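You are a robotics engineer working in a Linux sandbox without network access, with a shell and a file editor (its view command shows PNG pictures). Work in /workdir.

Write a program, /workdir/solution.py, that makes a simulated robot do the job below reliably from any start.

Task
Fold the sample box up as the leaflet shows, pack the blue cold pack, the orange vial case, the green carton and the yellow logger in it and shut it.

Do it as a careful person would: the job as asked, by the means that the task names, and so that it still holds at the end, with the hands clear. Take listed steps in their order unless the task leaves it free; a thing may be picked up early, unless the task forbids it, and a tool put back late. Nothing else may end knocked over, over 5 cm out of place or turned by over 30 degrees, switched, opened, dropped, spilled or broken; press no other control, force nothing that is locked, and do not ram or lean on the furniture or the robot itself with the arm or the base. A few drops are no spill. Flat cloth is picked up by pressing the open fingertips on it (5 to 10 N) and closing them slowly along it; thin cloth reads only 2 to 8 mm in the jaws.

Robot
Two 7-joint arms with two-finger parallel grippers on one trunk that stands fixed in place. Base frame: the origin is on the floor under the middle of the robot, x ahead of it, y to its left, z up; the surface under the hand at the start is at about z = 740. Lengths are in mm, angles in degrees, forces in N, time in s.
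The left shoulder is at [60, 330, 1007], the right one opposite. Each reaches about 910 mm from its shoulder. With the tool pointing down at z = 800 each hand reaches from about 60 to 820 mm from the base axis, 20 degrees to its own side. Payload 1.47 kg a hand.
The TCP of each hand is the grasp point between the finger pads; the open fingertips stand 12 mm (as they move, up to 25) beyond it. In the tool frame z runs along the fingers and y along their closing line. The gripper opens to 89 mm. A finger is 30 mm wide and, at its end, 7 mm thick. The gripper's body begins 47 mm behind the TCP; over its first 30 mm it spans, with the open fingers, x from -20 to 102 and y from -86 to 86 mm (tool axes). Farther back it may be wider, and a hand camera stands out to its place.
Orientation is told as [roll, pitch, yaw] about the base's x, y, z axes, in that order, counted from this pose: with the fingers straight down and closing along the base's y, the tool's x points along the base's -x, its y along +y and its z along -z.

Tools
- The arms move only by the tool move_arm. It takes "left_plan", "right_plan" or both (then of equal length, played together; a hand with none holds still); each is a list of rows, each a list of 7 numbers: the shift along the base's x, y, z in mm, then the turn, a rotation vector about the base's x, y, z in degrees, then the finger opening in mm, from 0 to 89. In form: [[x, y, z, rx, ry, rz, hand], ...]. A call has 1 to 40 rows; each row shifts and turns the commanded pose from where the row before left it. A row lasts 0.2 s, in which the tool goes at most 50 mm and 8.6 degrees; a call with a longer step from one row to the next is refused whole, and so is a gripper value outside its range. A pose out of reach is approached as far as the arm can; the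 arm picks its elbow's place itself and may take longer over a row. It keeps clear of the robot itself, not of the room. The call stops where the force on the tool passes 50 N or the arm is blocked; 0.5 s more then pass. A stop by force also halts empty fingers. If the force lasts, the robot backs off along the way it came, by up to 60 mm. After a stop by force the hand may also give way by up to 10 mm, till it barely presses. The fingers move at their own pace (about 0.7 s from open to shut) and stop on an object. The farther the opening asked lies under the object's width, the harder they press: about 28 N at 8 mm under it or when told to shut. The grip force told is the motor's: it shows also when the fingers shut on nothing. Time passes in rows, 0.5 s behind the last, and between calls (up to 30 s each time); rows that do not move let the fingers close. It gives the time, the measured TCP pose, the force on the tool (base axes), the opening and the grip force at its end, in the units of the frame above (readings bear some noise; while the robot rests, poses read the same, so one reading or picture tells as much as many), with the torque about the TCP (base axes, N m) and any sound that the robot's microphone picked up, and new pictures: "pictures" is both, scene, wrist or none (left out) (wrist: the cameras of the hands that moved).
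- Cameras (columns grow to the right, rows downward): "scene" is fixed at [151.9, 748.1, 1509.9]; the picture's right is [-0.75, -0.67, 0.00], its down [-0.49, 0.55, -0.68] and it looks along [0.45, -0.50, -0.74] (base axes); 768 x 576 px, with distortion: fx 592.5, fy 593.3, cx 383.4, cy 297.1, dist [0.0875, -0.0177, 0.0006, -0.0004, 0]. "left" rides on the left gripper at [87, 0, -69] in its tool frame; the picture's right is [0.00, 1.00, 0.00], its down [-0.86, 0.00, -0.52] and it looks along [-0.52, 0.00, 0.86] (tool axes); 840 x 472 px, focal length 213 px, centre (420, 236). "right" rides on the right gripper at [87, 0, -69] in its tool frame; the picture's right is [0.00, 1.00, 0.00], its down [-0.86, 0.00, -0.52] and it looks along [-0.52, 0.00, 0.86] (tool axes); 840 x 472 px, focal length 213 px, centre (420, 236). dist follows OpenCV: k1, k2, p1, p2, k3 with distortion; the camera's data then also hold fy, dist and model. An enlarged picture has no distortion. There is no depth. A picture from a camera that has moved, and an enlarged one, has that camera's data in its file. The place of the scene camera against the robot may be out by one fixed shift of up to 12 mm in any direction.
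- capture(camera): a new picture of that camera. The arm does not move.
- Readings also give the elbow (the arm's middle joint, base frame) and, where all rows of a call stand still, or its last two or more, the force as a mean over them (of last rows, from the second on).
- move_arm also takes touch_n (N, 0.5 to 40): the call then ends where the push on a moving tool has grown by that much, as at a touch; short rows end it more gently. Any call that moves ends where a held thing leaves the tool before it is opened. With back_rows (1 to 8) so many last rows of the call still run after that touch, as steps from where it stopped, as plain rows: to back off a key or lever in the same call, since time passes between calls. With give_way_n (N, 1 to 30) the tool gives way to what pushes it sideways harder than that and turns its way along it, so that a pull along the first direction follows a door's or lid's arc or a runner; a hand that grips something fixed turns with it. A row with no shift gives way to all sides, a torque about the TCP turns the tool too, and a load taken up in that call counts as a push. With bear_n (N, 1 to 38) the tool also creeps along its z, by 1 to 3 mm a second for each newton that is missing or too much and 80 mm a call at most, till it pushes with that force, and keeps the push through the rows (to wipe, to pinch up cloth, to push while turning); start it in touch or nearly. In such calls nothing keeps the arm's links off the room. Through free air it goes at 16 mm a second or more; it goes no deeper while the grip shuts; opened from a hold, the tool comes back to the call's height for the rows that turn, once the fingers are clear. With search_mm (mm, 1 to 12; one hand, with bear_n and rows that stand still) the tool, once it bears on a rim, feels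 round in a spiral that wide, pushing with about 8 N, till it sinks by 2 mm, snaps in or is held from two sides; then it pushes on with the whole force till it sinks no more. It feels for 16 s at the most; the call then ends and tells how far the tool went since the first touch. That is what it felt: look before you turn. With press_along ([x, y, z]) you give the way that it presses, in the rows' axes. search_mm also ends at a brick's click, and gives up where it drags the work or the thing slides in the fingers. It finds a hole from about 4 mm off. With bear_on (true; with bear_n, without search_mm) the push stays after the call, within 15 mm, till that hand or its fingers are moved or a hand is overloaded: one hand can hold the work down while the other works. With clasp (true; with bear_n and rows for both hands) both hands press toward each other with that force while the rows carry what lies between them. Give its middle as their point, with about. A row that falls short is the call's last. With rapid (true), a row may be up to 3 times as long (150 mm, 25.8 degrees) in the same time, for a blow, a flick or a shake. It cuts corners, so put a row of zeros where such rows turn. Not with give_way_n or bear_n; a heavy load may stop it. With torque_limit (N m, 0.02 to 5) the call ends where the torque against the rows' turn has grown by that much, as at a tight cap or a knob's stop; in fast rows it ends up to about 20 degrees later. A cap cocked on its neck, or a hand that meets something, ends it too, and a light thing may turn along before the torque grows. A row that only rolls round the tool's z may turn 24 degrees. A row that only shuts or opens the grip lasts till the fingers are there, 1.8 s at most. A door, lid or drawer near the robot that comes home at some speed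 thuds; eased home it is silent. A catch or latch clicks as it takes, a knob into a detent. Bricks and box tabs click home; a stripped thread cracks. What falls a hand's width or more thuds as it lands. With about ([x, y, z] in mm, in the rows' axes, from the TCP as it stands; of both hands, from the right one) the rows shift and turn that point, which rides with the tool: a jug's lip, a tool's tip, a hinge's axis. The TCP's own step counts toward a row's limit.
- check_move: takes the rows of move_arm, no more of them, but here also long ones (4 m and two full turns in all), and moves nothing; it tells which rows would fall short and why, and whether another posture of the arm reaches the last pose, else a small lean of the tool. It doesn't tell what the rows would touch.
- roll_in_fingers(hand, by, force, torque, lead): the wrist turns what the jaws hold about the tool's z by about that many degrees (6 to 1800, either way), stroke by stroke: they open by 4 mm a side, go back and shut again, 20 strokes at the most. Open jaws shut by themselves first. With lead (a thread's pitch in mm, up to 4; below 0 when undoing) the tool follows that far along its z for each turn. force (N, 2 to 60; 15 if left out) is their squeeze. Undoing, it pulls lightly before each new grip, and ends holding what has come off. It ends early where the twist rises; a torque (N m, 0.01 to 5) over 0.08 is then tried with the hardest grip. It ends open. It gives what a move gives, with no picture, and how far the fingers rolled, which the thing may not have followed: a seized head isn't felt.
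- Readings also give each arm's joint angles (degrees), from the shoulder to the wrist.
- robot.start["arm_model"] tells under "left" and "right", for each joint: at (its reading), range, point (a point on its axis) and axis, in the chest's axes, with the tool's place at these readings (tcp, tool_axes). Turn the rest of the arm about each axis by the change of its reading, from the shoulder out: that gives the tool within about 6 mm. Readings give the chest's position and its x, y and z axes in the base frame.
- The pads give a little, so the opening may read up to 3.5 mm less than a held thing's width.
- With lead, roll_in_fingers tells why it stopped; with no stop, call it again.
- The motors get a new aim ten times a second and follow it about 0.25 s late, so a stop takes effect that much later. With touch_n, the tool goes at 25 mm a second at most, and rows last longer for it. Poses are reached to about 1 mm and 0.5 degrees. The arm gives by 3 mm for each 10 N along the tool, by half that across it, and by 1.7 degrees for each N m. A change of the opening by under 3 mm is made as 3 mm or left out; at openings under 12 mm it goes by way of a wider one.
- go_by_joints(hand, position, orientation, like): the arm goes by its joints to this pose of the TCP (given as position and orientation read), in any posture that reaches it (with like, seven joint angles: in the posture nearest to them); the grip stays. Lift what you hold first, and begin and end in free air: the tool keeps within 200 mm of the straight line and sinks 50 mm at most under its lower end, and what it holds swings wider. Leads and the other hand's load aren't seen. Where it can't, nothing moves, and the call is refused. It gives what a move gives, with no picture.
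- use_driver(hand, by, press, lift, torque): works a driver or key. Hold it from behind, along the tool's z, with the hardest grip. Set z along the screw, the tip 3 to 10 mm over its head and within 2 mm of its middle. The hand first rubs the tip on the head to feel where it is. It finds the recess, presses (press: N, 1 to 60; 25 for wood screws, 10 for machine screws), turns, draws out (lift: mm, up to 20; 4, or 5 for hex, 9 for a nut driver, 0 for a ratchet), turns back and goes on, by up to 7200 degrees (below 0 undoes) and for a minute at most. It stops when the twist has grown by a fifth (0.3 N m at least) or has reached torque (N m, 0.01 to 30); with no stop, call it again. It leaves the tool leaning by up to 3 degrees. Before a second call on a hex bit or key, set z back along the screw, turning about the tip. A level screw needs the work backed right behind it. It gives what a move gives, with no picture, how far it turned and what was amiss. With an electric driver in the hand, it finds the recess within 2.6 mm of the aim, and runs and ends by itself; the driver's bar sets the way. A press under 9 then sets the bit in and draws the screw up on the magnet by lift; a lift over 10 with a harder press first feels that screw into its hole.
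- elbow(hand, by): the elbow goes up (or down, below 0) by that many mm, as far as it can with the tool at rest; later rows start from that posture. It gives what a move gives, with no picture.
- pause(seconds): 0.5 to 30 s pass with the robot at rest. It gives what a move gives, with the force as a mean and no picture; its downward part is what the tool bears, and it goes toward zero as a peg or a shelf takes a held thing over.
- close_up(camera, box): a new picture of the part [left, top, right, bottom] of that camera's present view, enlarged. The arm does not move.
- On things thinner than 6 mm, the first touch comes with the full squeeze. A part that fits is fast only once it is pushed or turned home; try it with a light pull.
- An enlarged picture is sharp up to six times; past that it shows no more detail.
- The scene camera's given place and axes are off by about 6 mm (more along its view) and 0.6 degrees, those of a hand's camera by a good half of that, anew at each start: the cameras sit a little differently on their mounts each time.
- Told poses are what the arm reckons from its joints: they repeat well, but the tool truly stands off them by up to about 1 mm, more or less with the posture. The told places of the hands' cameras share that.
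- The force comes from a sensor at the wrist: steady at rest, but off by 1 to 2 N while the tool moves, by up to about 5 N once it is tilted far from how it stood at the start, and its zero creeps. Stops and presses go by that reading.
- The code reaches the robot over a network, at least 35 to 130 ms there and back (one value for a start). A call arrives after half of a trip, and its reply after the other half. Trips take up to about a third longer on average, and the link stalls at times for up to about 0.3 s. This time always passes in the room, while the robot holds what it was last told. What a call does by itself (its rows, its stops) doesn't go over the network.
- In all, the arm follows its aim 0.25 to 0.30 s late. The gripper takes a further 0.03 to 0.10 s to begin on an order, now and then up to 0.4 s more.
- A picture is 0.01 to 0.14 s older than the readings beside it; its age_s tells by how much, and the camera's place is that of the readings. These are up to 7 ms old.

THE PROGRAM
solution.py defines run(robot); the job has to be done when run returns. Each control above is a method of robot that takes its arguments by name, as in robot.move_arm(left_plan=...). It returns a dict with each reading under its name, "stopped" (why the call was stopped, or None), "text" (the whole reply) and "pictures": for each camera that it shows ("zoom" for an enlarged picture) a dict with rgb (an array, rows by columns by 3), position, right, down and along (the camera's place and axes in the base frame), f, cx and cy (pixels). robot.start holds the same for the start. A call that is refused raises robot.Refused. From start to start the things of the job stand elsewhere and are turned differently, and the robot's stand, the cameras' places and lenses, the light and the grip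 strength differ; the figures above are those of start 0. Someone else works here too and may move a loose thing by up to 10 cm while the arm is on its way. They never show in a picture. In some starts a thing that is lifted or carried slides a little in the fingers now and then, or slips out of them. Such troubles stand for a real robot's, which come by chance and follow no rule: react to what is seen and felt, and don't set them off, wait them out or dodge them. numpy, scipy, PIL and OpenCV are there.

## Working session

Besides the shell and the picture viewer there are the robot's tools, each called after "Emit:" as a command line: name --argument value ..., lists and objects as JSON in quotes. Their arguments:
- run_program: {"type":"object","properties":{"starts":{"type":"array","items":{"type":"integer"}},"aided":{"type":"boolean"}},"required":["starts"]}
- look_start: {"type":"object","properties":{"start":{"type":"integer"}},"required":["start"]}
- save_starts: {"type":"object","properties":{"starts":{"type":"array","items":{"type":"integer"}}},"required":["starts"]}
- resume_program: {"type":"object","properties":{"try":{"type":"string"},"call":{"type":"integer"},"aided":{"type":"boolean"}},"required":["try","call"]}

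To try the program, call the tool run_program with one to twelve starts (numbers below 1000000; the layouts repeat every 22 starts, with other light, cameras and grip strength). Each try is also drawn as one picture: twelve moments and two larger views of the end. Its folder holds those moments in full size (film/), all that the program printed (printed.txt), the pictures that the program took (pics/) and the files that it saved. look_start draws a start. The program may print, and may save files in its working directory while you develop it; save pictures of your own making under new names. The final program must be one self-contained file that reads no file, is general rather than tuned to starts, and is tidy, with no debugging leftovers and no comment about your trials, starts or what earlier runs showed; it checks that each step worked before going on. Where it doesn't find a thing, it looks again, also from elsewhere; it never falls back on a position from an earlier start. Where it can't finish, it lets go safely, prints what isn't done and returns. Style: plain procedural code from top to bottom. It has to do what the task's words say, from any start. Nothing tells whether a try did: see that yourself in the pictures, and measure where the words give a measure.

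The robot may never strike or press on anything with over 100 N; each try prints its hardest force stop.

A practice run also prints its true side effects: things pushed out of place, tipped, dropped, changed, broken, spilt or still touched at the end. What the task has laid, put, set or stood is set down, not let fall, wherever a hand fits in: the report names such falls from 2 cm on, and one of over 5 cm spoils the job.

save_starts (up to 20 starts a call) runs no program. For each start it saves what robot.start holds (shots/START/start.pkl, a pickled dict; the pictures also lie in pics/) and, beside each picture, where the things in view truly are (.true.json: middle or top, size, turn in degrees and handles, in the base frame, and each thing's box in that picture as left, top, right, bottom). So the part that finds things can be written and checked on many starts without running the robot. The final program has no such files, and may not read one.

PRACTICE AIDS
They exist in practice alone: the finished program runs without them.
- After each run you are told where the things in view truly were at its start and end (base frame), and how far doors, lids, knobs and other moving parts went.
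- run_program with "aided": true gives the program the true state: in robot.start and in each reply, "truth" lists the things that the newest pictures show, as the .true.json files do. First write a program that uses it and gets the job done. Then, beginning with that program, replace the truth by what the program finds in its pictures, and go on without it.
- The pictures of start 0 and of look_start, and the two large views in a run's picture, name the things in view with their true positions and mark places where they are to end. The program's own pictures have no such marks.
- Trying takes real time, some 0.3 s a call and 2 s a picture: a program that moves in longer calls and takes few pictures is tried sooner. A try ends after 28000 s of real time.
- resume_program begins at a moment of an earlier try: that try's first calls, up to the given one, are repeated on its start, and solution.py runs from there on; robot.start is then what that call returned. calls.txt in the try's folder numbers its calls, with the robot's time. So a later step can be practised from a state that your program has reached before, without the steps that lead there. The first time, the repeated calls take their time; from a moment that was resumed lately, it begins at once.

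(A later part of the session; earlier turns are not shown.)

```bash
cd /workdir && cat dev/p4_fold.py
```

```text
# ---------------------------------------------------------------- folding

ACROSS, ALONG = np.array([1.0, 0.0]), np.array([0.0, 1.0])
OTHER = {"left": "right", "right": "left"}
PRESS = dict(bear_n=34, bear_on=True, press_along=[0, 0, -1])
GIVE = 0.6  # mm that a fingertip yields sideways for each newton


def holder(hand, u, v, lean=25, opening=50, turned=0):
    """Pose of a hand that is about to hold the card down, leaning away from the other hand."""
    return box_pose((u, v, 22), CAMERA_OUT[hand] + turned, opening, lean * unit(90 * SIDE[hand] + turned))


def hold(hand, pose):
    """Press the card on the table with both fingertips."""
    approach(hand, pose, height=130)
    if not touch(hand, (0, 0, -24), 4):
        raise Failed("the card was not felt under the holding hand")
    state.unloaded = force(hand)
    move(hand, still=5, **PRESS)


def brace(hand, push):
    """Let the holding hand lean against a coming sideways push (base axes, N)."""
    for _ in range(4):
        missing = push[:2] - (force(hand) - state.unloaded)[:2]
        size = np.linalg.norm(missing)
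        if size < 2.5:
            return
        if move(hand, shifted(state.aim[hand], *(-0.7 * missing * min(1, 7 / size))), loaded=True, step=2.5, still=2, **PRESS):
            move(hand, still=5, **PRESS)


def flap(name, crease, inward, length, yaw):
    return SimpleNamespace(name=name, crease=np.array(crease, float), inward=np.array(inward, float), length=length, yaw=yaw)


def flap_pose(part, out, z, opening, tilt):
    """Pose with the working pad's edge `out` mm outside the crease and z above the table."""
    return box_pose((*(part.crease - out * part.inward), z), part.yaw, opening, -tilt * part.inward, -part.inward)


def flap_contact(part, angle):
    """Where the pad's edge stands (out, z) to hold the flap at that angle."""
    cos, sin = unit(angle)
    below = np.interp(angle, [45, 90], [10, 14])
    if angle <= 90:
        return part.length * cos + 1.5 * sin - 1.5, max(1.0, part.length * sin - below)
    radius = part.length - below
    return radius * cos + 1.5 * sin, 1.5 + radius * sin - 1.5 * cos


def pry(hand, part):
    """Lift a flat flap by the pad's friction on its edge, far enough for it to stay off the table."""
    length = part.length
    for attempt in range(6):
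        squeeze = 14.0 + 0.6 * attempt
        inward = box_axes() @ [*part.inward, 0]
        brace(OTHER[hand], 5 * inward)
        approach(hand, flap_pose(part, length + 6, 6, 89, 3), height=105)
        touch(hand, (0, 0, -10), 3)
        low = max(measured(hand)[2], flap_pose(part, 0, 0.4 + 0.4 * (attempt % 3), 89, 3)[2])
        way = [flap_pose(part, out, 0, 89, 3) for out in (length + 6, length, length - 5)]
        for pose, z in zip(way, (low, low, low - 1)):
            pose[2] = z
        free = force(hand)
        move(hand, *way, step=3, still=3)
        push = (free - force(hand)) @ inward
        if push < 2:
            continue
        start, radius = shifted(state.aim[hand], *(GIVE * (squeeze - push) * inward)), length - GIVE * squeeze
        arc = [shifted(start, *(radius * (1 - cos) * inward + [0, 0, (radius + 3) * sin]))
               for cos, sin in map(unit, np.linspace(0, 44, 9))]
        move(hand, arc[0], *arc, loaded=True, still=3)
        push = (free - force(hand)) @ inward
        move(hand, shifted(state.aim[hand], *(-34 * inward)), loaded=True, step=12)
        if push > 2:
            state.folds[part.name] = 20.0
            state.loose.add(part.name)
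            return
    raise Failed("the %s would not come off the table" % part.name)


def push_up(hand, part, angle):
    """Push a flap that stands off the table over to the angle; returns the way back."""
    angles = np.linspace(10, angle, int(angle / 6))
    way = [flap_pose(part, *flap_contact(part, a), 60 if a < 70 else 30, 5) for a in angles]
    outside = flap_pose(part, part.length + 8, 30, 60, 5)
    if np.linalg.norm(measured(hand)[:2] - outside[:2]) > 40 or measured(hand)[2] > TABLE + 100:
        travel(hand, outside, height=105)
    glide(hand, outside, shifted(outside, z=-28.5), *way, still=2)
    return [pose for pose, a in zip(way, angles) if a >= 0.5 * angle][::-2]


def fold_over(hand, part, angle, seconds):
    """Fold the flap to the angle and keep it there, so that its crease sets before it springs back."""
    if part.name not in state.loose:
        pry(hand, part)
    back = push_up(hand, part, angle)
    wait(seconds)
    glide(hand, *back, shifted(back[-1], z=60), loaded=True)
    state.folds[part.name] = 0.57 * angle - 2
    state.loose.update(name for name, panel in PANELS.items() if panel.parent == part.name and name.endswith("ear"))


def set_fold(part, angle, seconds, least, stand):
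    """Overfold with the left hand, further each time, till the flap is seen to rest at `least` degrees or more."""
    for _ in range(4):
        fold_over("left", part, angle, seconds)
        travel("left", box_pose((*stand, 110), part.yaw, 89))
        look_at_box("left", part.name, *[name for name in sorted(state.loose) if PANELS[name].parent == part.name])
        if state.folds[part.name] >= least:
            return
        angle, seconds = min(173, angle + 2 + 1.5 * (least - state.folds[part.name])), min(30, 1.5 * seconds)
    raise Failed("the %s keeps springing back" % part.name)


def side_wall(sign, facing=1):
    return flap(FLANK[sign] + " side", (101.5 * sign, 25 * facing), -sign * ACROSS, 52.5, 180 + 90 * facing)


def carry_box(hand, *places):
    """Slide the box, pinched by a wall, through the places (x, y, yaw)."""
    start, was = shifted(measured(hand), z=1.5), state.box
    stops = [was, *places]
    way = [carried_along(start, was, place) for first, last in zip(stops, stops[1:])
           for place in np.linspace(first, last, 2 + int(abs(last[2] - first[2]) / 4))[1:]]
    glide(hand, *way, step=20)
    state.box = np.array(places[-1], float)


def work_places():
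    """The blank's way to where both hands reach all of it; one that lies the wrong way round is swung lid toward the robot."""
    edge = state.top[:, 0].min()
    x = np.clip(edge + 85, 525, 550)
    y = np.interp(x, [525, 550], [232, 212])
    swing = [(max(500, edge + 60), y, yaw) for yaw in (state.box[2], 0) if state.box[2] > 60]
    return [np.array(place, float) for place in (*swing, (x, y, 0))]


def clear_the_way():
    places = work_places()
    taken = swept([state.box, *places], 6) | swept(places[-1:] * 2, 40)
    for item in sorted(THINGS, key=lambda each: each.at[1]):
        put_aside(item, taken)


def bring_to_work_place():
    """Stand the nearer side up where the blank lies, and slide the blank by it."""
    facing = 1 if state.box[2] < 90 else -1
    turned = 90 * (facing - 1) - 0.5 * wrap(state.box[2], 180)
    short = np.clip(stretch("right", holder("right", 0, -50 * facing, turned=turned)) - REACH, 0, 35)
    hold("right", holder("right", -short * facing, -50 * facing, turned=turned))
    part = side_wall(-facing, facing)
    pry("left", part)
    push_up("left", part, 90)
    glide("left", box_pose((*part.crease, 30), part.yaw, 10), loaded=True)
    grip("left", 0)
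    state.folds[part.name] = 55.0
    park("right")
    carry_box("left", *work_places())
    glide("left", box_pose((*(part.crease - 22 * part.inward), 30), part.yaw, 64), step=6, still=2)
    travel("left", box_pose((0, 60, 130), 270, 89))
    look_at_box("left", part.name)


def raise_sides():
    hold("right", holder("right", 0, -50))
    for sign in FLANK:
        set_fold(side_wall(sign), 163, 10, 87, (0, 50))
        state.folds[FLANK[sign] + " front ear"] = state.folds[FLANK[sign] + " back ear"]


def fold_ear(hand, sign):
    """Sweep an ear round its crease with the inner finger, then squeeze it toward its wall.

    The left hand does the back ears and the right hand the front ears.
    """
    end = SIDE[hand]

    def pose(u, v, opening, z=10.0):
        return box_pose((sign * u, end * v, z), CAMERA_OUT[hand], opening, 15 * end * ALONG, -sign * ACROSS)

    name = "%s %s ear" % (FLANK[sign], END[end])
    approach(hand, pose(140, 137, 20, 75))
    outside = max(140, 126 - 59 * np.sin(np.radians(state.folds[name])))
    way = []
    for fold in np.linspace(0, 120, 11):
        cos, sin = unit(fold)
        u = 102.5 - 44 * sin + np.interp(fold, [0, 70, 110], [14, 7, -3])
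        way.append(pose(u, 93 + 44 * cos, max(20, 5 * np.ceil((126 - u) / 5))))
    squeeze = [pose(103 - opening, v, opening) for opening, v in ((32, 58), (24, 52), (20, 50))]
    glide(hand, pose(outside, 137, 20, 65), pose(outside, 137, 20), *way, *squeeze, still=2)
    wait(3)
    clear = pose(70, 98, 60)
    glide(hand, way[-1], way[-3], clear, shifted(clear, z=80), loaded=True)
    state.folds[name] = 90.0
    state.loose.discard(name)


def fold_ears():
    brace("right", np.zeros(3))
    for sign in (1, -1):
        fold_ear("left", sign)
    park("right")
    hold("left", holder("left", 0, 58, lean=12, opening=30))
    for sign in (1, -1):
        fold_ear("right", sign)


def roll_inner_wall(part):
    """The leading finger rolls the inner wall over the ears while the other comes to back the front wall."""
    outline = np.array([[0, 0], [7, 0], [13, 11]]) @ turn(0, 0, 25)[:2, :2].T

    def leading(crease, angle, radius):
        along, normal = unit(180 - angle), unit(270 - angle)
        v, z = crease + radius * along + (1.5 + np.max(-outline @ normal)) * normal
        return box_pose((0, v, z), -180, 55, -25 * ALONG, ALONG)

    rising = [leading(np.array([-81.5, 1.5]), angle, 92) for angle in np.linspace(35, 90, 8)]
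    curling = [leading(np.array([-80.0, 54.5]), angle, 39) for angle in np.linspace(100, 180, 9)]
    travel("right", shifted(rising[0], *(box_axes() @ [0, -25, 0])), height=150)
    glide("right", *rising, *curling)
    for z, opening, tilt in ((36, 45, 25), (33, 41, 12), (31, 36, 0), (23, 30, 0), (12, 29, 0)):
        move("right", flap_pose(part, 1, z, opening, tilt), loaded=True, step=4)
    for attempt in range(4):
        for out, z, opening in ((1, -attempt, 26), (1, 8, 18), (-3.5, 8, 0)):
            move("right", flap_pose(part, out, z, opening, 0), loaded=True, step=4, still=2)
        if state.now["right_grip_width"] < 13:
            grip("right", 30)
            rise("right", 100)
            return
    raise Failed("the inner wall would not go home")


def press_tabs_home():
    for u in (0, -55, 55):
        travel("right", box_pose((u, -76, 70), -180, 0), height=0)
        touch("right", (0, 0, -20), 4)
        move("right", still=5, bear_n=20, press_along=[0, 0, -1])
        rise("right", 95)


def close_front():
    part = flap("front wall", (0, -81.5), ALONG, 111, -180)
    fold_over("right", part, 92, 10)
    roll_inner_wall(part)
    press_tabs_home()
    state.loose.clear()
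    state.folds.update(dict.fromkeys(("near side", "far side", "front wall", "wall top", "inner wall"), 90.0))
    park("left")
    travel("right", box_pose((0, -30, 130), -180, 89))
    look_at_box("right")


def fold_wings_and_flap():
    """Slide the tray toward the right hand, so that it can hold the lid down, and crease the lid's three flaps."""
    travel("right", box_pose((0, -78, 30), -180, 40))
    grip("right", 0)
    carry_box("right", work_places()[-1] - [0, 120, 0])
    grip("right", 40)
    hold("right", holder("right", 0, 165))
    for sign in FLANK:
        set_fold(flap(FLANK[sign] + " wing", (97 * sign, 245), -sign * ACROSS, 44, 270), 170, 8, 89, (0, 270))
    set_fold(flap("flap", (0, 288), -ALONG, 42, 180), 118, 3, 55, (0, 265))
    park("right")
```

```bash
cd /workdir && cat dev/p2_vision.py
```

```text
# ---------------------------------------------------------------- the blank and the things

def blank_panels():
    """name: (parent, a point of the crease, the way out from the crease, outline), all in the flat blank."""
    def strip(v0, half0, v1, half1):
        return [(-half0, v0), (half0, v0), (half1, v1), (-half1, v1)]

    panels = {"base": (None, (0, 0), (0, 1), strip(-81.5, 101.5, 81.5, 101.5)),
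              "front wall": ("base", (0, -81.5), (0, -1), strip(-81.5, 103, -134.5, 103)),
              "wall top": ("front wall", (0, -134.5), (0, -1), strip(-134.5, 103, -141.5, 103)),
              "inner wall": ("wall top", (0, -141.5), (0, -1), strip(-141.5, 98.5, -192.5, 95.5)),
              "back wall": ("base", (0, 81.5), (0, 1), strip(81.5, 101.5, 134.5, 101.5)),
              "lid": ("back wall", (0, 134.5), (0, 1), strip(134.5, 97, 288, 97)),
              "flap": ("lid", (0, 288), (0, 1), strip(288, 92, 330, 80))}
    side = np.array([(101.5, -76.5), (154, -76.5), (154, 76.5), (101.5, 76.5)])
    ear = np.array([(104.5, 76.5), (152, 76.5), (152, 116.5), (142, 137.5), (104.5, 137.5)])
    wing = np.array([(97, 139), (118, 152), (132, 169), (141, 191), (141, 262.5), (97, 279.5)])
    for sign, name in FLANK.items():
        panels[name + " side"] = ("base", (101.5 * sign, 0), (sign, 0), side * [sign, 1])
        panels[name + " wing"] = ("lid", (97 * sign, 0), (sign, 0), wing * [sign, 1])
        for end, which in END.items():
            panels["%s %s ear" % (name, which)] = (name + " side", (0, 78 * end), (0, end), ear * [sign, end])
    return {name: SimpleNamespace(parent=parent, crease=np.array([*crease, 0.0]), axis=np.cross([*out, 0], [0, 0, 1]),
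                                  outline=np.c_[outline, np.zeros(len(outline))])
            for name, (parent, crease, out, outline) in panels.items()}


def thing(name, size, place, squeeze, *colours):
    """Each colour tells from log(red / green) and log(blue / green) which pixels may show the thing; a second one is for glare."""
    return SimpleNamespace(name=name, size=np.array(size, float), place=np.array(place, float), squeeze=squeeze,
                           colours=colours, at=None, packed=False)


FLANK, END = {-1: "near", 1: "far"}, {-1: "front", 1: "back"}
PANELS = blank_panels()
THINGS = [thing("blue cold pack", (85, 50, 20), (-41, 30), 7, lambda red, blue: (blue - red > 0.33) & (blue > 0.08)),
          thing("orange vial case", (80, 40, 22), (43, -28), 7, lambda red, blue: red > 0.22 + 0.3 * abs(blue)),
          thing("green carton", (75, 35, 22), (-42, -31), 4, lambda red, blue: (red < -0.36) & (blue < -0.2),
                lambda red, blue: (red < -0.265) & (blue < -0.14)),
          thing("yellow logger", (62, 34, 18), (45, 35), 7, lambda red, blue: (red > 0) & (blue < np.minimum(-0.44, -0.16 - 2 * red)))]


def panel_frames(box, folds):
    """Each panel's (rotation, shift) from the flat blank into the base frame."""
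    frames = {None: (turn(0, 0, box[2]), np.array([*box[:2], TABLE + 1.5]))}
    for name, part in PANELS.items():
        rotation, shift = frames[part.parent]
        if folds.get(name):
            fold = turn(*(part.axis * folds[name]))
            rotation, shift = rotation @ fold, shift + rotation @ (part.crease - fold @ part.crease)
        frames[name] = rotation, shift
    return frames


# ---------------------------------------------------------------- pictures

MAP_CORNER, MAP_SIZE = np.array([100.0, -700.0]), np.array([900, 1500])


def take_view(hand):
    """A new picture of the hand's camera as colour ratios, balanced on the grey gripper and then on the green table."""
    picture = note(state.robot.capture(camera=hand))["pictures"][hand]
    rgb = cv2.GaussianBlur(picture["rgb"].astype(np.float32), (0, 0), 0.7) + 3
    grey = np.median(rgb[425:465, 300:540], axis=(0, 1))
    rgb *= 130 / grey
    rgb[390:] = 1
    red, blue, lit = np.log(rgb[..., 0] / rgb[..., 1]), np.log(rgb[..., 2] / rgb[..., 1]), rgb.max(axis=2) > 45
    greenish = lit & (abs(red + 0.2) < 0.11) & (abs(blue + 0.12) < 0.14)
    if greenish.mean() > 0.02:
        red, blue = red - np.median(red[greenish]) - 0.19, blue - np.median(blue[greenish]) - 0.15
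    return SimpleNamespace(hand=hand, red=red, blue=blue, lit=lit, tinted=rgb.max(axis=2) > 25, tan=red - 0.5 * blue,
                           table=lit & (abs(red + 0.19) < 0.09) & (abs(blue + 0.15) < 0.1),
                           eye=np.array(picture["position"], float), f=picture["f"],
                           axes=np.array([picture[key] for key in ("right", "down", "along")], float),
                           centre=np.array([picture["cx"], picture["cy"]]) - 0.5)


def camera(view):
    """Place and axes of the view's camera, put right by what is known of its mount."""
    mount = state.mount[view.hand]
    return view.eye + mount[:3] @ view.axes, turn(*mount[3:]) @ view.axes


def project(view, points):
    eye, frame = camera(view)
    seen = (points - eye) @ frame.T
    return view.centre + view.f * seen[..., :2] / np.maximum(seen[..., 2:], 1e-3)


def on_plane(view, pixels, height=0.0):
    """Where the pixels' rays meet a level plane that high above the table."""
    eye, frame = camera(view)
    rays = (pixels - view.centre) / view.f @ frame[:2] + frame[2]
    return eye[:2] + rays[..., :2] * (TABLE + height - eye[2]) / np.minimum(rays[..., 2:], -1e-3)


def sample(image, pixels):
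    pixels = np.clip(pixels, -9, 9999).astype(np.float32)
    return cv2.remap(image.astype(np.float32), pixels[..., 0], pixels[..., 1], cv2.INTER_LINEAR)


def from_above(view, image, cell):
    """The image laid on the table, as a map with x down its rows."""
    x, y = np.mgrid[:MAP_SIZE[0]:cell, :MAP_SIZE[1]:cell] + MAP_CORNER[:, None, None]
    return sample(image, project(view, np.dstack([x, y, np.full_like(x, TABLE)])))


def card_shadow(view, box, folds, cell):
    """Map of the part of the table that the card hides from the camera."""
    eye = camera(view)[0]
    mask = np.zeros(-(-MAP_SIZE // cell), np.uint8)
    frames = panel_frames(box, folds)
    for name, part in PANELS.items():
        rays = part.outline @ frames[name][0].T + frames[name][1] - eye
        spots = eye[:2] + rays[:, :2] * (TABLE + 1.5 - eye[2]) / np.minimum(rays[:, 2:], -20)
        cv2.fillConvexPoly(mask, np.round((spots - MAP_CORNER)[:, ::-1] * 16 / cell).astype(np.int32), 1, shift=4)
    return mask


# ---------------------------------------------------------------- finding the box

def rough_fit(view, starts, scanned=()):
    """Move the model, and swing the scanned panels, till it covers the most card and the least table."""
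    evidence = from_above(view, (view.lit & (view.tan > 0.24)) - 0.3 * (view.lit & (view.tan < 0.12)) - view.table, 3)

    def score(box, folds):
        return cv2.mean(evidence * card_shadow(view, box, folds, 3))[0]

    def climb(box, folds):
        best = score(box, folds)
        for step in (32, 16, 8, 4, 2):
            while True:
                near = [box + step * sign * way for way in np.diag([1, 1, 0.25]) for sign in (1, -1)]
                scores = [score(other, folds) for other in near]
                if max(scores) <= best + 1e-5:
                    break
                best, box = max(scores), near[int(np.argmax(scores))]
        return best, box

    folds = dict(state.folds)
    for _ in range(2 if scanned else 1):
        starts = [max((climb(np.array(start, float), folds) for start in starts), key=lambda found: found[0])[1]]
        for name in scanned:
            swing = max(range(-40, 41, 4), key=lambda by: score(starts[0], {**folds, name: state.folds[name] + by}) - 4e-6 * abs(by))
            folds[name] = state.folds[name] + swing
    return starts[0], folds


def outline_matches(view, box, folds, reach):
    """For points on the model's silhouette, the card's edge within `reach` pixels across it.

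    Returns {panel: (points in the flat blank, edge pixels, edge normals)}.
    """
    frames, mask = panel_frames(box, folds), card_shadow(view, box, folds, 1)
    offsets = np.arange(-reach - 3, reach + 3.1, 0.5)
    matches = {}
    for name, part in PANELS.items():
        def pixels(points):
            return project(view, points @ frames[name][0].T + frames[name][1])

        sides = [np.linspace(a, b, 2 + int(np.linalg.norm(b - a) / 4))
                 for a, b in zip(part.outline, np.roll(part.outline, 1, axis=0))]
        points = np.vstack([side[1:-1] for side in sides])
        along = pixels(np.vstack([side[2:] for side in sides])) - pixels(points)
        normals = along[:, ::-1] * [1, -1] / np.maximum(np.linalg.norm(along, axis=1), 1e-9)[:, None]
        for_out = np.sum(normals * (pixels(points) - pixels(0.9 * points + 0.1 * part.outline.mean(axis=0))), axis=1)
        normals *= np.sign(for_out)[:, None]
        points[:, 2] = 1.5 * np.sign(np.sum(normals * (pixels(points + [0, 0, 1]) - pixels(points)), axis=1))
        line = pixels(points)[:, None] + offsets[:, None] * normals[:, None]
        outside = on_plane(view, pixels(points) + 3 * normals, 1.5) - MAP_CORNER
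        tan, lit = sample(view.tan, line), sample(view.lit, line)
        drop = np.maximum(tan[:, 4:-8] - tan[:, 8:-4], 0) * (tan[:, :-12] > 0.24) * (tan[:, 12:] < 0.14) * (lit[:, 12:] > 0.9)
        weight = drop ** 4 * (abs(np.arange(drop.shape[1]) - np.argmax(drop, axis=1)[:, None]) <= 3)
        found = (drop.max(axis=1) > 0.1) & (sample(mask, outside[:, None, ::-1])[:, 0] < 0.5)
        if found.any():
            across = weight[found] @ offsets[6:-6] / weight[found].sum(axis=1)
            matches[name] = points[found], pixels(points[found]) + across[:, None] * normals[found], normals[found]
    return matches


def fine_fit(views, box, folds, calibrated=()):
    """Fit place, folds and the mounts of the calibrated hands' cameras to the card's edges.

    Returns the place, the folds and the edges' misses in pixels.
    """
    names = sorted(state.loose)
    prior = np.array([*box, *[folds[name] for name in names], *np.zeros(6 * len(calibrated))])
    slack = np.array([8, 8, 3] + [5] * len(names) + [3, 3, 3, 0.4, 0.4, 0.4] * len(calibrated))

    def unpack(values):
        state.mount.update(zip(calibrated, values[3 + len(names):].reshape(-1, 6)))
        return values[:3], {**folds, **dict(zip(names, values[3:]))}

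    def misses(values):
        frames = panel_frames(*unpack(values))
        gaps = [np.sum((project(view, points @ frames[name][0].T + frames[name][1]) - edge) * normals, axis=1)
                for view, found in zip(views, matches) for name, (points, edge, normals) in found.items()]
        return np.concatenate([*gaps, (values - prior) / slack])

    values = prior
    for reach in (10, 6, 3):
        matches = [outline_matches(view, *unpack(values), reach) for view in views]
        values = least_squares(misses, values, loss="cauchy", f_scale=reach / 4, x_scale=slack, max_nfev=15).x
    gaps = misses(values)[:-len(prior)]
    return *unpack(values), gaps


def misfit(view, box, folds):
    """Areas (mm2) of table seen where the model has card, and of card seen beside the model."""
    def grown(by):
        return cv2.dilate(shadow, np.ones((by, by))) > 0

    shadow = card_shadow(view, box, folds, 3)
    card = view.lit & (view.tan > 0.26) & ~np.any([cv2.dilate(item.colours[0](view.red, view.blue).astype(np.uint8), np.ones((9, 9)))
                                                  for item in THINGS], axis=0)
    bare = from_above(view, view.table, 3)[cv2.erode(shadow, np.ones((7, 7))) > 0]
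    return 9 * bare.sum(), 9 * from_above(view, card, 3)[grown(19) & ~grown(7)].sum()


def box_agrees(view, box, folds, gaps):
    return np.sum(abs(gaps) < 1.5) > max(40, 0.6 * len(gaps)) and max(misfit(view, box, folds)) < 900


def see_box(hand, scanned=()):
    """Bring the model up to date with one picture; tells whether the two agree."""
    view = take_view(hand)
    nearby = [state.box + [*(60 * unit(way)), spin] for way in range(0, 360, 90) for spin in (-15, 15)]
    for starts, swung in (([state.box], scanned), ([state.box], sorted(state.loose)), (nearby, scanned)):
        guess = rough_fit(view, starts, swung)
        box, folds, gaps = fine_fit([view], *guess)
        if box_agrees(view, box, folds, gaps):
            state.box = box
            state.folds.update({name: folds[name] for name in swung})
            return True
    return False


def look_at_box(hand, *scanned):
    """Find the box and the scanned folds anew: from where the hand is, then from higher up."""
    for _ in range(3):
        if see_box(hand, scanned):
            return
        glide(hand, shifted(measured(hand), z=50))
    raise Failed("the box does not look as it should by now")


def approach(hand, pose, height=110.0):
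    """Look at the box from above the pose, then go down to where the pose is by that look."""
    was = state.box
    travel(hand, at_least(pose, height), height)
    look_at_box(hand)
    travel(hand, carried_along(pose, was, state.box), height)


# ---------------------------------------------------------------- finding the things

def corners(item, at, floor=0.0, inset=0.0):
    """The eight corners of the thing lying at (x, y, heading), that high above the table."""
    cube = np.mgrid[-0.5:1, -0.5:1, -0.5:1].reshape(3, -1).T * (item.size - 2 * inset)
    return cube @ turn(0, 0, at[2]).T + [at[0], at[1], TABLE + floor + item.size[2] / 2]


def patches(view, item):
    """Outlines of all that has the thing's colour."""
    for colour in item.colours:
        mask = (colour(view.red, view.blue) & view.tinted).astype(np.uint8)
        mask = cv2.morphologyEx(cv2.medianBlur(mask, 3), cv2.MORPH_CLOSE, np.ones((5, 5)))
        yield from cv2.findContours(mask, cv2.RETR_EXTERNAL, cv2.CHAIN_APPROX_SIMPLE)[0]


def sight(view, item, floor=0.0):
    """Fit the thing's rounded block to each patch of its colour; returns the best (x, y, heading), or None."""
    ways = unit(np.arange(0, 360, 15))
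    found = []
    for outline in patches(view, item):
        hull = cv2.convexHull(outline)[:, 0]
        spots = on_plane(view, hull, floor + item.size[2] / 2)
        middle = (spots.min(axis=0) + spots.max(axis=0)) / 2
        if len(hull) < 4 or not 0.5 < cv2.contourArea(spots.astype(np.float32)) / np.prod(item.size[:2]) < 3.5:
            continue
        scale = (np.array([*middle, TABLE + floor]) - view.eye) @ view.axes[2] / view.f

        def misses(values):
            block = project(view, corners(item, values, floor, 3))
            gaps = np.max(block @ ways, axis=0) - np.max(hull @ ways, axis=0)
            return np.append(gaps * scale + values[3], values[3] - 2)

        fits = [least_squares(misses, [*middle, angle, 2], loss="soft_l1", max_nfev=20) for angle in (0, 60, 120)]
        best = min(fits, key=lambda fit: fit.cost)
        miss = np.sqrt(np.mean(best.fun ** 2)) + 0.3 * abs(best.x[3] - 2)
        if miss < 2.8 and cv2.pointPolygonTest(state.top, tuple(best.x[:2]), True) > -20:
            found.append((miss, best.x[:3]))
    return min(found, key=lambda each: each[0], default=(None, None))[1]


def views_from(hand, stands):
    """One view from each (x, y, height, yaw), taken only when it is asked for."""
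    for x, y, height, yaw in stands:
        travel(hand, tip_pose(np.array([x, y, TABLE + height]), yaw, 89))
        yield take_view(hand)


BLANK_STANDS = [(550, 200, 180, 90), (560, 200, 140, 180), (540, 220, 180, 270)]
THING_STANDS = [(560, -20, 200, -90), (620, -150, 240, -180), (560, -150, 240, -270)]
SPARE_STANDS = [(680, -250, 170, -130), (460, -300, 170, -230), (560, 40, 200, -180), (520, -80, 260, -30)]


def find_thing(item):
    """Search the table and the tray for the thing."""
    for view in views_from("right", THING_STANDS + SPARE_STANDS):
        item.at = sight(view, item)
        if item.at is not None:
            return
    raise Failed("the %s was not found" % item.name)


def map_table(views):
    """Keep the outline of the table top and a map of where it is bare."""
    seen = np.max([from_above(view, view.table, 4) for view in views], axis=0) > 0.5
    state.free = cv2.morphologyEx(seen.astype(np.uint8), cv2.MORPH_OPEN, np.ones((5, 5)))
    outlines = cv2.findContours(state.free, cv2.RETR_EXTERNAL, cv2.CHAIN_APPROX_SIMPLE)[0]
    if not outlines:
        raise Failed("the table was not seen")
    state.top = cv2.convexHull((max(outlines, key=cv2.contourArea)[:, 0, ::-1] * 4 + MAP_CORNER).astype(np.float32))[:, 0]


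def survey():
    """See the blank from all sides, which also tells how the cameras sit on their mounts, and find the things."""
    for hand in SIDE:
        unfold_arm(hand, tip_pose(np.array([*PARKING[hand], TABLE + 240]), CAMERA_OUT[hand], 89))
    state.folds = dict.fromkeys(PANELS, 0.0)
    for shift in ([0, 0, 0, 0], [-40, 70, 40, 20], [30, -50, 20, -20]):
        views = list(views_from("left", np.add(BLANK_STANDS, shift)))
        park("left")
        views += views_from("right", np.add(THING_STANDS, shift))
        park("right")
        for view in views[:3]:
            guess = rough_fit(view, [(570, 170, yaw) for yaw in range(-45, 300, 45)])
            box, folds, gaps = fine_fit(views, *guess, calibrated=list(SIDE))
            if all(box_agrees(each, box, folds, gaps) for each in views):
                state.box = np.array([*box[:2], wrap(box[2] - 90) + 90])
                map_table(views)
                for item in THINGS:
                    item.at = next((at for at in (sight(each, item) for each in views[:2:-1]) if at is not None), None)
                    if item.at is None:
                        find_thing(item)
                return
            state.mount = {hand: np.zeros(6) for hand in SIDE}
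    raise Failed("the flat box was not found")
```

```bash
cd /workdir && cat dev/p3_things.py dev/p5_lid.py dev/p6_run.py
```

```text
# ---------------------------------------------------------------- handling the things

def grasp(item):
    """The pose that has the thing between the pads. A far one is reached by leaning along it, and turns as they close."""
    bearing = heading(item.at[:2] - SHOULDER["right"])
    skew = wrap(item.at[2] - bearing, 180)
    for lean in range(0, 48, 3):
        along = bearing + skew - np.clip(skew, -0.5 * lean, 0.5 * lean) * (abs(skew) > 40)
        tip = [*(item.at[:2] + 0.15 * lean * unit(along)), TABLE + 4 + 14 * np.sin(np.radians(lean))]
        pose = tip_pose(np.array(tip), along - 180, item.size[1], -lean * unit(along))
        if stretch("right", pose) < REACH:
            return opened(pose, item.size[1] + 16 + 0.7 * abs(along - bearing - skew))
    raise Failed("the %s lies out of reach" % item.name)


def holds(item):
    return abs(state.now["right_grip_width"] - item.size[1] + 2) < 5 and state.now["right_finger_force"] > 1.5


def take(item):
    """Look at the thing from just above, and close the fingers on it; returns the pose of the grip."""
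    for attempt in range(7):
        was = item.at
        travel("right", opened(shifted(grasp(item), *(min(attempt, 2) * 20 * unit(137 * attempt)), 75 + 6 * attempt), 89))
        item.at = sight(take_view("right"), item)
        if item.at is None:
            find_thing(item)
        elif np.linalg.norm(item.at[:2] - was[:2]) < 25 and abs(wrap(item.at[2] - was[2], 180)) < 20:
            pose = grasp(item)
            travel("right", shifted(pose, z=36), height=0)
            if not move("right", pose, step=5, touch_n=4):
                grip("right", item.size[1] - item.squeeze)
                if holds(item):
                    state.carried = item
                    return opened(pose, item.size[1] - item.squeeze)
                grip("right", pose[6])
    raise Failed("the %s could not be gripped" % item.name)


def set_down(item, pose):
    """Lower the thing to about the pose, till it is felt to stand, and let it go."""
    travel("right", shifted(pose, z=30), height=0)
    touch("right", (0, 0, -36), 3, step=3)
    grip("right", item.size[1] + 7)
    state.carried = None
    rise("right", 110)


def footprint(item, margin):
    """Map of the table under the thing and that far round it."""
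    mask = np.zeros_like(state.free)
    spots = (corners(item, item.at, inset=-margin)[:, :2] - MAP_CORNER)[:, ::-1] / 4
    return cv2.fillConvexPoly(mask, cv2.convexHull(np.round(spots).astype(np.int32)), 1) > 0


def swept(places, margin):
    """Map of the table that the flat blank covers on its way through the places, and that far round it."""
    mask = np.zeros_like(state.free)
    outline = np.vstack([part.outline for part in PANELS.values()])
    for was, now in zip(places, places[1:]):
        for x, y, yaw in np.linspace(was, now, 16):
            spots = ((outline @ turn(0, 0, yaw).T)[:, :2] + [x, y] - MAP_CORNER)[:, ::-1] / 4
            cv2.fillConvexPoly(mask, cv2.convexHull(np.round(spots).astype(np.int32)), 1)
    return cv2.distanceTransform(1 - mask, cv2.DIST_L2, 5) * 4 <= margin


def free_spot(item, taken):
    """The nearest place within easy reach with room for the thing and the fingers."""
    bare = ((state.free > 0) | footprint(item, 16)) & ~taken
    for other in THINGS:
        if other is not item and not other.packed:
            bare &= ~footprint(other, 4)
    room = cv2.distanceTransform(bare.astype(np.uint8), cv2.DIST_L2, 5) * 4
    cells = np.moveaxis(np.indices(room.shape), 0, -1) * 4 + MAP_CORNER
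    room *= abs(np.linalg.norm(cells - SHOULDER["right"], axis=2) - 530) < 150
    if room.max() < 44:
        raise Failed("there is no room to put the %s aside" % item.name)
    spots = cells[room >= min(room.max(), 64)]
    return spots[np.argmin(np.linalg.norm(spots - item.at[:2], axis=1))]


def put_aside(item, taken):
    """Move the thing to a free spot, if it lies in the way or too far off to be packed with an upright hand."""
    for _ in range(4):
        if not (taken & footprint(item, 0)).any() and not grasp(item)[4:6].any():
            return
        free_spot(item, taken)
        pose = take(item)
        shift = free_spot(item, taken) - item.at[:2]
        state.free |= footprint(item, 16) & (cv2.fillConvexPoly(
            np.zeros_like(state.free), np.round((state.top - MAP_CORNER)[:, ::-1] / 4).astype(np.int32), 1) > 0)
        item.at = item.at + [*shift, 0]
        if not move("right", shifted(pose, z=34), shifted(pose, *shift, 34), step=25) and holds(item):
            set_down(item, shifted(pose, *shift))
        else:
            state.carried = None
            rise("right", 110)
            find_thing(item)
    raise Failed("the %s could not be put aside" % item.name)


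def in_hand(item, height):
    """Where the held thing is, whose underside hangs about that high; None if it is not seen."""
    return sight(take_view("right"), item, height)


def pack(item):
    """Carry the thing over its place in the tray, see how it sits in the fingers, and set it down."""
    for _ in range(5):
        put_aside(item, swept([state.box, state.box], 10))
        pose = take(item)
        goal = opened(box_pose((*item.place, 7), -180, item.size[1]), pose[6])
        if not move("right", shifted(pose, z=72), shifted(goal, z=69), step=30) and holds(item):
            see_box("right")
            goal = opened(box_pose((*item.place, 7), -180, item.size[1]), pose[6])
            at = in_hand(item, 72)
            if at is not None:
                goal[:2] += measured("right")[:2] - at[:2]
            set_down(item, goal)
            item.packed = True
            return
        state.carried = None
        rise("right", 110)
        find_thing(item)
    raise Failed("the %s could not be packed" % item.name)


# ---------------------------------------------------------------- the lid

def lid_point(total, radius, off=0.0):
    """(v, z) of a point on the lid, or `off` mm outside it, when the back wall and then the lid have turned by `total`."""
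    hinge = np.array([81.5, 1.5]) + 53 * unit(min(total, 90))
    return hinge + radius * unit(total) + off * unit(total - 90)


def hold_side_wall():
    approach("right", box_pose((-101.5, -30, 40), -270, 35, -42 * ALONG), height=130)
    grip("right", 0)


def let_go_side_wall():
    grip("right", 30)
    glide("right", shifted(measured("right"), *(box_axes() @ [0, -70, 70])))


def raise_back_wall():
    """Lift the lid by its far wing, which creases the back wall."""
    def pose(total, opening):
        return box_pose((94, *lid_point(total, 100, -24)), 270, opening, (30 - total) * ALONG - 8 * ACROSS)

    hold_side_wall()
    approach("left", pose(0, 35), height=130)
    grip("left", 0)
    glide("left", *[pose(total, 0) for total in np.linspace(0, 85, 18)], still=2)
    wait(5)
    glide("left", *[pose(total, 0) for total in np.linspace(80, 40, 9)], loaded=True)
    grip("left", 35)
    glide("left", shifted(measured("left"), *(-70 * axes(measured("left"))[:, 2])))
    rise("left", 260)
    let_go_side_wall()
    park("left")
    state.folds["back wall"] = 32.0
    state.loose.add("back wall")
    travel("right", box_pose((0, 0, 150), -180, 89))
    look_at_box("right", "back wall")


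def lid_pose(total):
    """The left hand pushing the lid; toward the end it turns so that its other finger backs the back wall."""
    if total < 145:
        v, z = lid_point(total, np.interp(total, [128, 145], [120, 80]), np.interp(total, [0, 50, 120, 145], [25, 15, 4, 1.5]))
        return box_pose((0, v, max(z, 22)), np.interp(total, [70, 120], [270, 180]), np.interp(total, [100, 125], [20, 89]),
                        40 * ALONG, ACROSS - ALONG)
    behind = np.array([84.0, 42.0])
    points = np.array([lid_point(total, radius, 1.5) for radius in np.arange(60, 100, 0.2)]) - behind
    front = points[np.argmin(abs(np.linalg.norm(points, axis=1) - 89))]
    return box_pose((0, *behind), 180, 89, wrap(180 - heading(front)) * ALONG, ALONG)


def tuck_pose(v, z, lean):
    return box_pose((0, v, z), -270, 50, -lean * ALONG)


def shut_lid():
    """The left hand swings the lid over, and the right one bends its flap in behind the front wall."""
    hold_side_wall()
    travel("left", shifted(lid_pose(15), y=70), height=240)
    glide("left", *map(lid_pose, np.arange(15, 129, 4)), still=2)
    let_go_side_wall()
    state.folds.update({"back wall": 90.0, "lid": 38.0})
    state.loose.add("lid")
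    see_box("right")
    glide("left", *map(lid_pose, np.linspace(131, 160, 11)), still=2)
    state.folds["lid"] = 70.0
    see_box("right")
    travel("right", tuck_pose(-122, 72, 0), height=95)
    glide("right", tuck_pose(-105, 67, 0), tuck_pose(-93, 61, 5), tuck_pose(-80, 60, 14), step=6, still=2)
    glide("left", *map(lid_pose, (162, 164, 166, 167)), still=2)
    glide("right", tuck_pose(-110, 70, 14), tuck_pose(-150, 100, 30))
    glide("left", *map(lid_pose, np.linspace(170, 181.5, 6)), still=2)
    wait(20)
    down = measured("left")
    glide("left", shifted(down, y=4, z=10), shifted(down, y=4, z=100), step=15)
    park("left")
    wait(10)
    state.folds["lid"] = 90.0
    travel("right", box_pose((0, 0, 130), -180, 89))
    look_at_box("right", "lid")
    park("right")


# ---------------------------------------------------------------- the job

def pack_things():
    for item in THINGS:
        pack(item)


def let_go():
    """Set down what is still held and take both hands clear."""
    if state.carried is not None:
        touch("right", (0, 0, TABLE - measured("right")[2]), 4, step=5)
    for hand in SIDE:
        grip(hand, min(89, state.now[hand + "_grip_width"] + 20))
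        move(hand, at_least(measured(hand), 200))


STEPS = [("find the box and the things", survey), ("make room", clear_the_way),
         ("bring the box within reach", bring_to_work_place), ("raise the sides", raise_sides), ("fold the ears in", fold_ears),
         ("fold the front wall over", close_front), ("fold the lid's wings and flap", fold_wings_and_flap),
         ("raise the back wall", raise_back_wall), ("pack the things", pack_things), ("shut the lid", shut_lid)]


def run(robot):
    state.robot = robot
    note(robot.start)
    for hand in SIDE:
        state.aim[hand] = measured(hand)
    for number, (_, step) in enumerate(STEPS):
        try:
            step()
        except (Failed, robot.Refused) as trouble:
            let_go()
            print("Stopped: %s. Not done: %s." % (trouble, "; ".join(name for name, _ in STEPS[number:])))
            return
    print("The box is folded, packed and shut.")
```

```bash
cd /workdir && cat dev/dbg.py dev/e.py dev/x.py dev/res.py dev/mk.sh dev/logs.sh dev/last.sh dev/mont.py dev/v.py dev/redo.py; ls; ls runs 2>/dev/null | tail -20
```

```text
# ================================================================ DEV ONLY
import json, pickle, time, traceback, sys
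np.set_printoptions(precision=1, suppress=True, linewidth=200)
LOG = open('log.txt', 'w')
def log(*a): print(*a, file=LOG, flush=True)
TR = {}
NC = [0]
SAVED = open('looks.pkl', 'wb')
STATES = open('states.pkl', 'wb')
_note = note
def note(reply):
    NC[0] += 1
    for t in reply.get('truth', []) or []: TR[t['name']] = t
    for l in reply.get('text', '').split('\n'):
        if any(w in l.lower() for w in ('click', 'thud', 'sound', 'crack')): log('    SOUND', NC[0] - 1, l[:100])
    st = reply.get('stopped')
    if st and 'changed' not in st: log('    STOP', NC[0] - 1, st[:140])
    extra = [l for l in reply.get('text', '').split('\n') if not re.match(r'(left|right|chest)[_ ](pos|ori|ft_|tor|grip|fing|joint|elbow|axes|mean|still)|t: |taken|stop|heard|$', l)]
    if extra and NC[0] > 1 and 'stopped' in reply and not st: log('    TEXT', NC[0] - 1, ' | '.join(extra)[:200])
    return _note(reply)
_move = move
def move(hand, *poses, **k):
    far = max([stretch(hand, p) for p in poses], default=0)
    if far > 716: log(f'    FAR {NC[0]} {hand} {far:.0f}', [x.name for x in traceback.extract_stack()[-4:-1]])
    r = _move(hand, *poses, **k)
    f = sys._getframe(1)
    if f.f_code.co_name == 'pry' and k.get('still') == 3:
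        L = f.f_locals; part = L['part']; t = tipb(hand, -part.inward); F = L['free'] - force(hand)
        log(f"    pry{L['attempt']} {short(part.name)} #{NC[0]-1} out{(part.crease - t[:2]) @ part.inward:.1f} z{t[2]:.1f} push{F @ L['inward']:.1f} up{F[2]:.1f}", [f"{x['now']:.0f}" for n, x in fresh().items() if n == tname(part.name)])
    if VERBOSE and (k.get('bear_on') or f.f_code.co_name == 'pry' and k.get('still') == 3):
        h = hand if k.get('bear_on') else OTHER[hand]
        log(f"      {f.f_code.co_name} holder tip{tipb(h)} F{box_axes().T @ (force(h) - state.unloaded)} g{state.now[h + '_grip_width']:.0f}")
    return r
VERBOSE = False
def short(n): return n.replace('sample box ', '').replace('left ', 'N').replace('right ', 'F').replace('near ', 'N').replace('far ', 'F').replace('back ', 'b').replace('front ', 'f').replace('lid ', '').replace(' wall', '').replace('side', 'S').replace('wing', 'W').replace('ear', 'E').replace('wall', '')
def tname(n): return 'sample box ' + n.replace('near ', 'left ').replace('far ', 'right ').replace('wing', 'lid wing').replace('flap', 'lid flap')
def fresh(): return {t['name']: t for t in state.now.get('truth', []) or []}
def tbox():
    b = TR['sample box']; yaw = b['yaw']
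    ax = [t['axis'] for n, t in fresh().items() if n.endswith(('back wall', 'front wall', 'left side', 'right side'))]
    if ax: yaw += np.mean([wrap(heading(a) - yaw, 90) for a in ax]) * 0.7
    return np.array([*b['centre'][:2], yaw])
def tipb(h, finger=None):
    p = measured(h); p[6] = state.now[h + '_grip_width']; R = axes(p)
    a = 0 if finger is None else np.sign(R[:2, 1] @ (box_axes()[:2, :2] @ finger)) * p[6] / 2
    return box_axes().T @ (p[:3] + R @ [0, a, tip_length(p[6])] - box_point(0, 0, 0))
def angles(): return ' '.join(f"{short(n)}{t['now']:.0f}" for n, t in sorted(TR.items()) if 'now' in t and abs(t['now']) > 0.6)
def show(tag, h=None, finger=None, J=False):
    s = ''
    if h: s = f"{h[0]} tip{tipb(h, finger)} F{box_axes().T @ force(h)} g{state.now[h+'_grip_width']:.0f}" + (str(np.array(state.now[h + '_joint angles']).round().astype(int)) if J else '')
    log(f"#{NC[0]-1} t{state.now['t']:.0f}", tag, s, angles())
def snap(cam): return take_view(cam)
_take_view = take_view
def take_view(hand):
    v = _take_view(hand)
    pickle.dump(dict(call=NC[0] - 1, hand=hand, truth=fresh(), box=state.box, folds=dict(state.folds), loose=set(state.loose), mount=dict(state.mount), top=state.top, aim={h: a.copy() for h, a in state.aim.items()}, unloaded=state.unloaded, things=[(t.at, t.packed) for t in THINGS]), SAVED); SAVED.flush()
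    return v
_box_agrees = box_agrees
def box_agrees(view, box, folds, gaps):
    ok = _box_agrees(view, box, folds, gaps)
    if state.box is not None or not ok:
        e = ''
        if 'sample box' in fresh():
            d = box - tbox(); d[2] = wrap(d[2]); e = f"err{d}"
        e += ' ' + ' '.join(f"{short(n)}{folds[n]:.0f}" + (f"/{fresh()[tname(n)]['now']:.0f}" if tname(n) in fresh() else '') for n in sorted(state.loose))
        log(f"  look#{NC[0]-1} {view.hand[0]} {'ok' if ok else 'BAD'} n{np.sum(abs(gaps) < 1.5)}/{len(gaps)} a{np.round(misfit(view, box, folds)).astype(int)} {e}")
    return ok
_sight = sight
def sight(view, item, floor=0.0):
    at = _sight(view, item, floor)
    if state.folds.get('front wall') or at is None or view.eye[2] < TABLE + 215:
        t = fresh().get(item.name)
        log(f"  sight#{NC[0]-1} {item.name[0]} floor{floor:.0f}", at, '' if t is None or at is None else f"err{np.r_[at[:2] - t['centre'][:2], wrap(at[2] - t['yaw'] - 90 * (item.name[0] == 'y'), 180)]} z{t['foot_top_z'][0] - 740:.0f} tilt{t['tilt']}")
    return at
SC = []
def zoom(P=(0, 0, 20), r=130):
    if not SC: SC.append(state.robot.start['pictures'].get('scene') or note(state.robot.capture(camera='scene'))['pictures']['scene'])
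    c = SC[0]; d = box_point(*P) - np.array(c['position']); z = d @ c['along']
    x = c['cx'] + c['f'] * (d @ c['right']) / z; y = c['cy'] + c['f'] * (d @ c['down']) / z; w = r * c['f'] / z
    note(state.robot.close_up(camera='scene', box=[int(max(0, x - w * 4 / 3)), int(max(0, y - w)), int(min(768, x + w * 4 / 3)), int(min(576, y + w))]))
def traced(name, hand=None):
    f = globals()[name]
    def g(*a, **k):
        r = f(*a, **k)
        h = hand or next((x for x in a if isinstance(x, str) and x in SIDE), None)
        show(name + ' ' + ' '.join(short(x.name) for x in a if hasattr(x, 'name')), h)
        return r
    globals()[name] = g
for _n in ('pry', 'push_up', 'hold'): traced(_n)
for _n in ('take', 'set_down', 'roll_inner_wall'): traced(_n, 'right')
def stepped(i, name, f):
    def g():
        keep = {k: v for k, v in vars(state).items() if k not in ('robot', 'now', 'carried')}
        pickle.dump(dict(step=i, call=NC[0] - 1, state=keep, things=[(t.at, t.packed) for t in THINGS], TR=TR), STATES); STATES.flush()
        t0 = time.time()
        try: f()
        except Exception as e:
            log('FAILED', ' < '.join(f"{x.name}:{x.lineno}" for x in traceback.extract_tb(e.__traceback__)[::-1] if x.name != 'g'), e); raise
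        show(f"== {i} {name} ({time.time() - t0:.0f}s) box{state.box}")
    return g
STEPS[:] = [(n, stepped(i, n, f)) for i, (n, f) in enumerate(STEPS)]
_run = run
def run(robot):
    if robot.start['t'] < 1: return _run(robot)
    import os
    here = pickle.loads(bytes.fromhex(RESUME))
    vars(state).update(here['state']); TR.update(here['TR']); NC[0] = here['call']
    for t, (at, packed) in zip(THINGS, here['things']): t.at, t.packed = at, packed
    del STEPS[:here['step']]
    _run(robot)
VERBOSE = True
def experiment():
    fold_wings_and_flap()
    raise Failed('end')
# python3 dev/res.py RUN STEP [LOOKCALL]: build a solution.py that resumes at that step (or, at a look, runs experiment() of dev/x.py, then the steps after STEP)
import sys,glob,pickle,subprocess,zlib
d=sorted(glob.glob(f'/workdir/runs/{sys.argv[1]}*'))[-1]; f=open(d+'/states.pkl','rb')
while True:
    h=pickle.load(f)
    if h['step']==int(sys.argv[2]): break
extra=''
if len(sys.argv)>3:
    f=open(d+'/looks.pkl','rb')
    while True:
        l=pickle.load(f)
        if l['call']==int(sys.argv[3]): break
    h['state'].update({k:l[k] for k in('box','folds','loose','mount','aim','unloaded') if k in l}); h['things']=l.get('things',h['things']); h['call']=l['call']; h['TR'].update(l['truth'])
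    extra=open('/workdir/dev/x.py').read()+f"\nSTEPS[{h['step']}] = ('experiment', stepped({h['step']}, 'experiment', experiment))\n"
subprocess.run(['sh','/workdir/dev/mk.sh'])
s=open('/workdir/solution.py').read().replace("bytes.fromhex(RESUME)","__import__('zlib').decompress(bytes.fromhex(%r))"%zlib.compress(pickle.dumps(h)).hex())
open('/workdir/solution.py','w').write(s+extra); print(d.split('/')[-1],'call',h['call'])
cd /workdir; cat dev/p1_core.py $(ls dev/p[2-9]_*.py 2>/dev/null) dev/dbg.py dev/e.py > solution.py; python3 -m py_compile solution.py; rm -rf __pycache__
# sh dev/logs.sh RUN [pattern to keep]: condensed logs of all starts of a run
for d in /workdir/runs/$1*; do echo "--- $(basename $d)"; grep -v "held thing left\|FAR" $d/log.txt | grep -E "${2:-.}" | sed -e 's/  */ /g' -e 's/(the readings.*//' -e 's/; the commanded.*//' | cut -c1-170; grep -v '^truly' $d/printed.txt | tail -n 3 | cut -c1-200; done
d=$(ls -d /workdir/runs/* | tail -1); echo $d; sed -e 's/STOP stopped in row [0-9]* ([a-z]* hand): the force on the tool changed.*/TOUCH/' -e 's/  */ /g' $d/log.txt 2>/dev/null | cut -c1-220; grep -v '^truly' $d/printed.txt | tail -n 6 | cut -c1-300
import sys,glob,cv2,numpy as np
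d=sorted(glob.glob('/workdir/runs/*'))[-1] if sys.argv[1]=='last' else glob.glob(f'/workdir/runs/{sys.argv[1]}*')[0]
pat=sys.argv[2] if len(sys.argv)>2 else 'zoom'
fs=sorted(glob.glob(f'{d}/pics/*{pat}*.png'))
if len(sys.argv)>3: fs=eval('fs['+sys.argv[3]+']') if ':' in sys.argv[3] else [fs[int(i)] for i in sys.argv[3].split(',')]
n=len(fs); cols=1 if n==1 else 2 if n<=4 else 3 if n<=9 else 4
w=min(700,1400//cols)
ims=[]
for f in fs:
    m=cv2.imread(f); m=cv2.resize(m,(w,int(w*m.shape[0]/m.shape[1])),interpolation=cv2.INTER_AREA); cv2.putText(m,f.split('/')[-1][:-4],(3,14),0,.5,(0,0,255),1); ims.append(m)
h=max(m.shape[0] for m in ims); ims=[np.pad(m,((0,h-m.shape[0]),(0,0),(0,0))) for m in ims]
while len(ims)%cols: ims.append(ims[0]*0)
cv2.imwrite('/workdir/tmp/a.png',np.vstack([np.hstack(ims[i:i+cols]) for i in range(0,len(ims),cols)]))
# python3 dev/v.py RUN call call ... : looks with item masks and the box model as it was before the look
exec(open('/workdir/dev/off.py').read())
import sys
L=looks(rundir(sys.argv[1])); out=[]
for c in sys.argv[2:]:
    v=load(L[int(c)]); im=draw(v,state.box,state.folds,1) if state.box is not None else cv2.imread(v.file)
    for it in THINGS:
        m=(it.colours[-1](v.red,v.blue)&v.tinted).astype(np.uint8)
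        cv2.drawContours(im,cv2.findContours(m,cv2.RETR_EXTERNAL,cv2.CHAIN_APPROX_NONE)[0],-1,dict(b=(255,255,0),o=(255,0,255),g=(0,0,255),y=(255,0,0))[it.name[0]],1)
    cv2.putText(im,c,(70,14),0,.5,(0,0,255),1); out.append(im[:400,60:780])
if len(out)%2 and len(out)>1: out.append(out[0]*0)
cv2.imwrite('/workdir/tmp/a.png',np.vstack([np.hstack(out[i:i+2]) for i in range(0,len(out),2)]))
# python3 dev/re.py RUN call [scanned names]: redo a look offline
exec(open('/workdir/dev/off.py').read())
import sys
L=looks(rundir(sys.argv[1])); l=L[int(sys.argv[2])]; v=load(l); extra=sys.argv[3:]
state.loose=set(state.loose)|set(extra); t=time.time()
box,folds,g=fine_fit([v],*rough_fit(v,[state.box],extra))
print(box,{n:round(float(folds[n])) for n in state.loose},np.sum(abs(g)<1.5),len(g),misfit(v,box,folds),time.time()-t)
print(l['truth']['sample box']['centre'],{n[11:]:round(t['now']) for n,t in l['truth'].items() if abs(t.get('now',0))>1})
cv2.imwrite('/workdir/tmp/a.png',draw(v,box,folds,1))
dev
pics
runs
shots
solution.py
start0
tmp
034_start7
035_start2
036_start2
037_start2
038_start2
039_start2
040_start2
041_start2
042_start2
043_start2
044_start2
045_start0
045_start2
045_start9
046_start2
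047_start0
047_start2
047_start9
048_start9
049_start9
```

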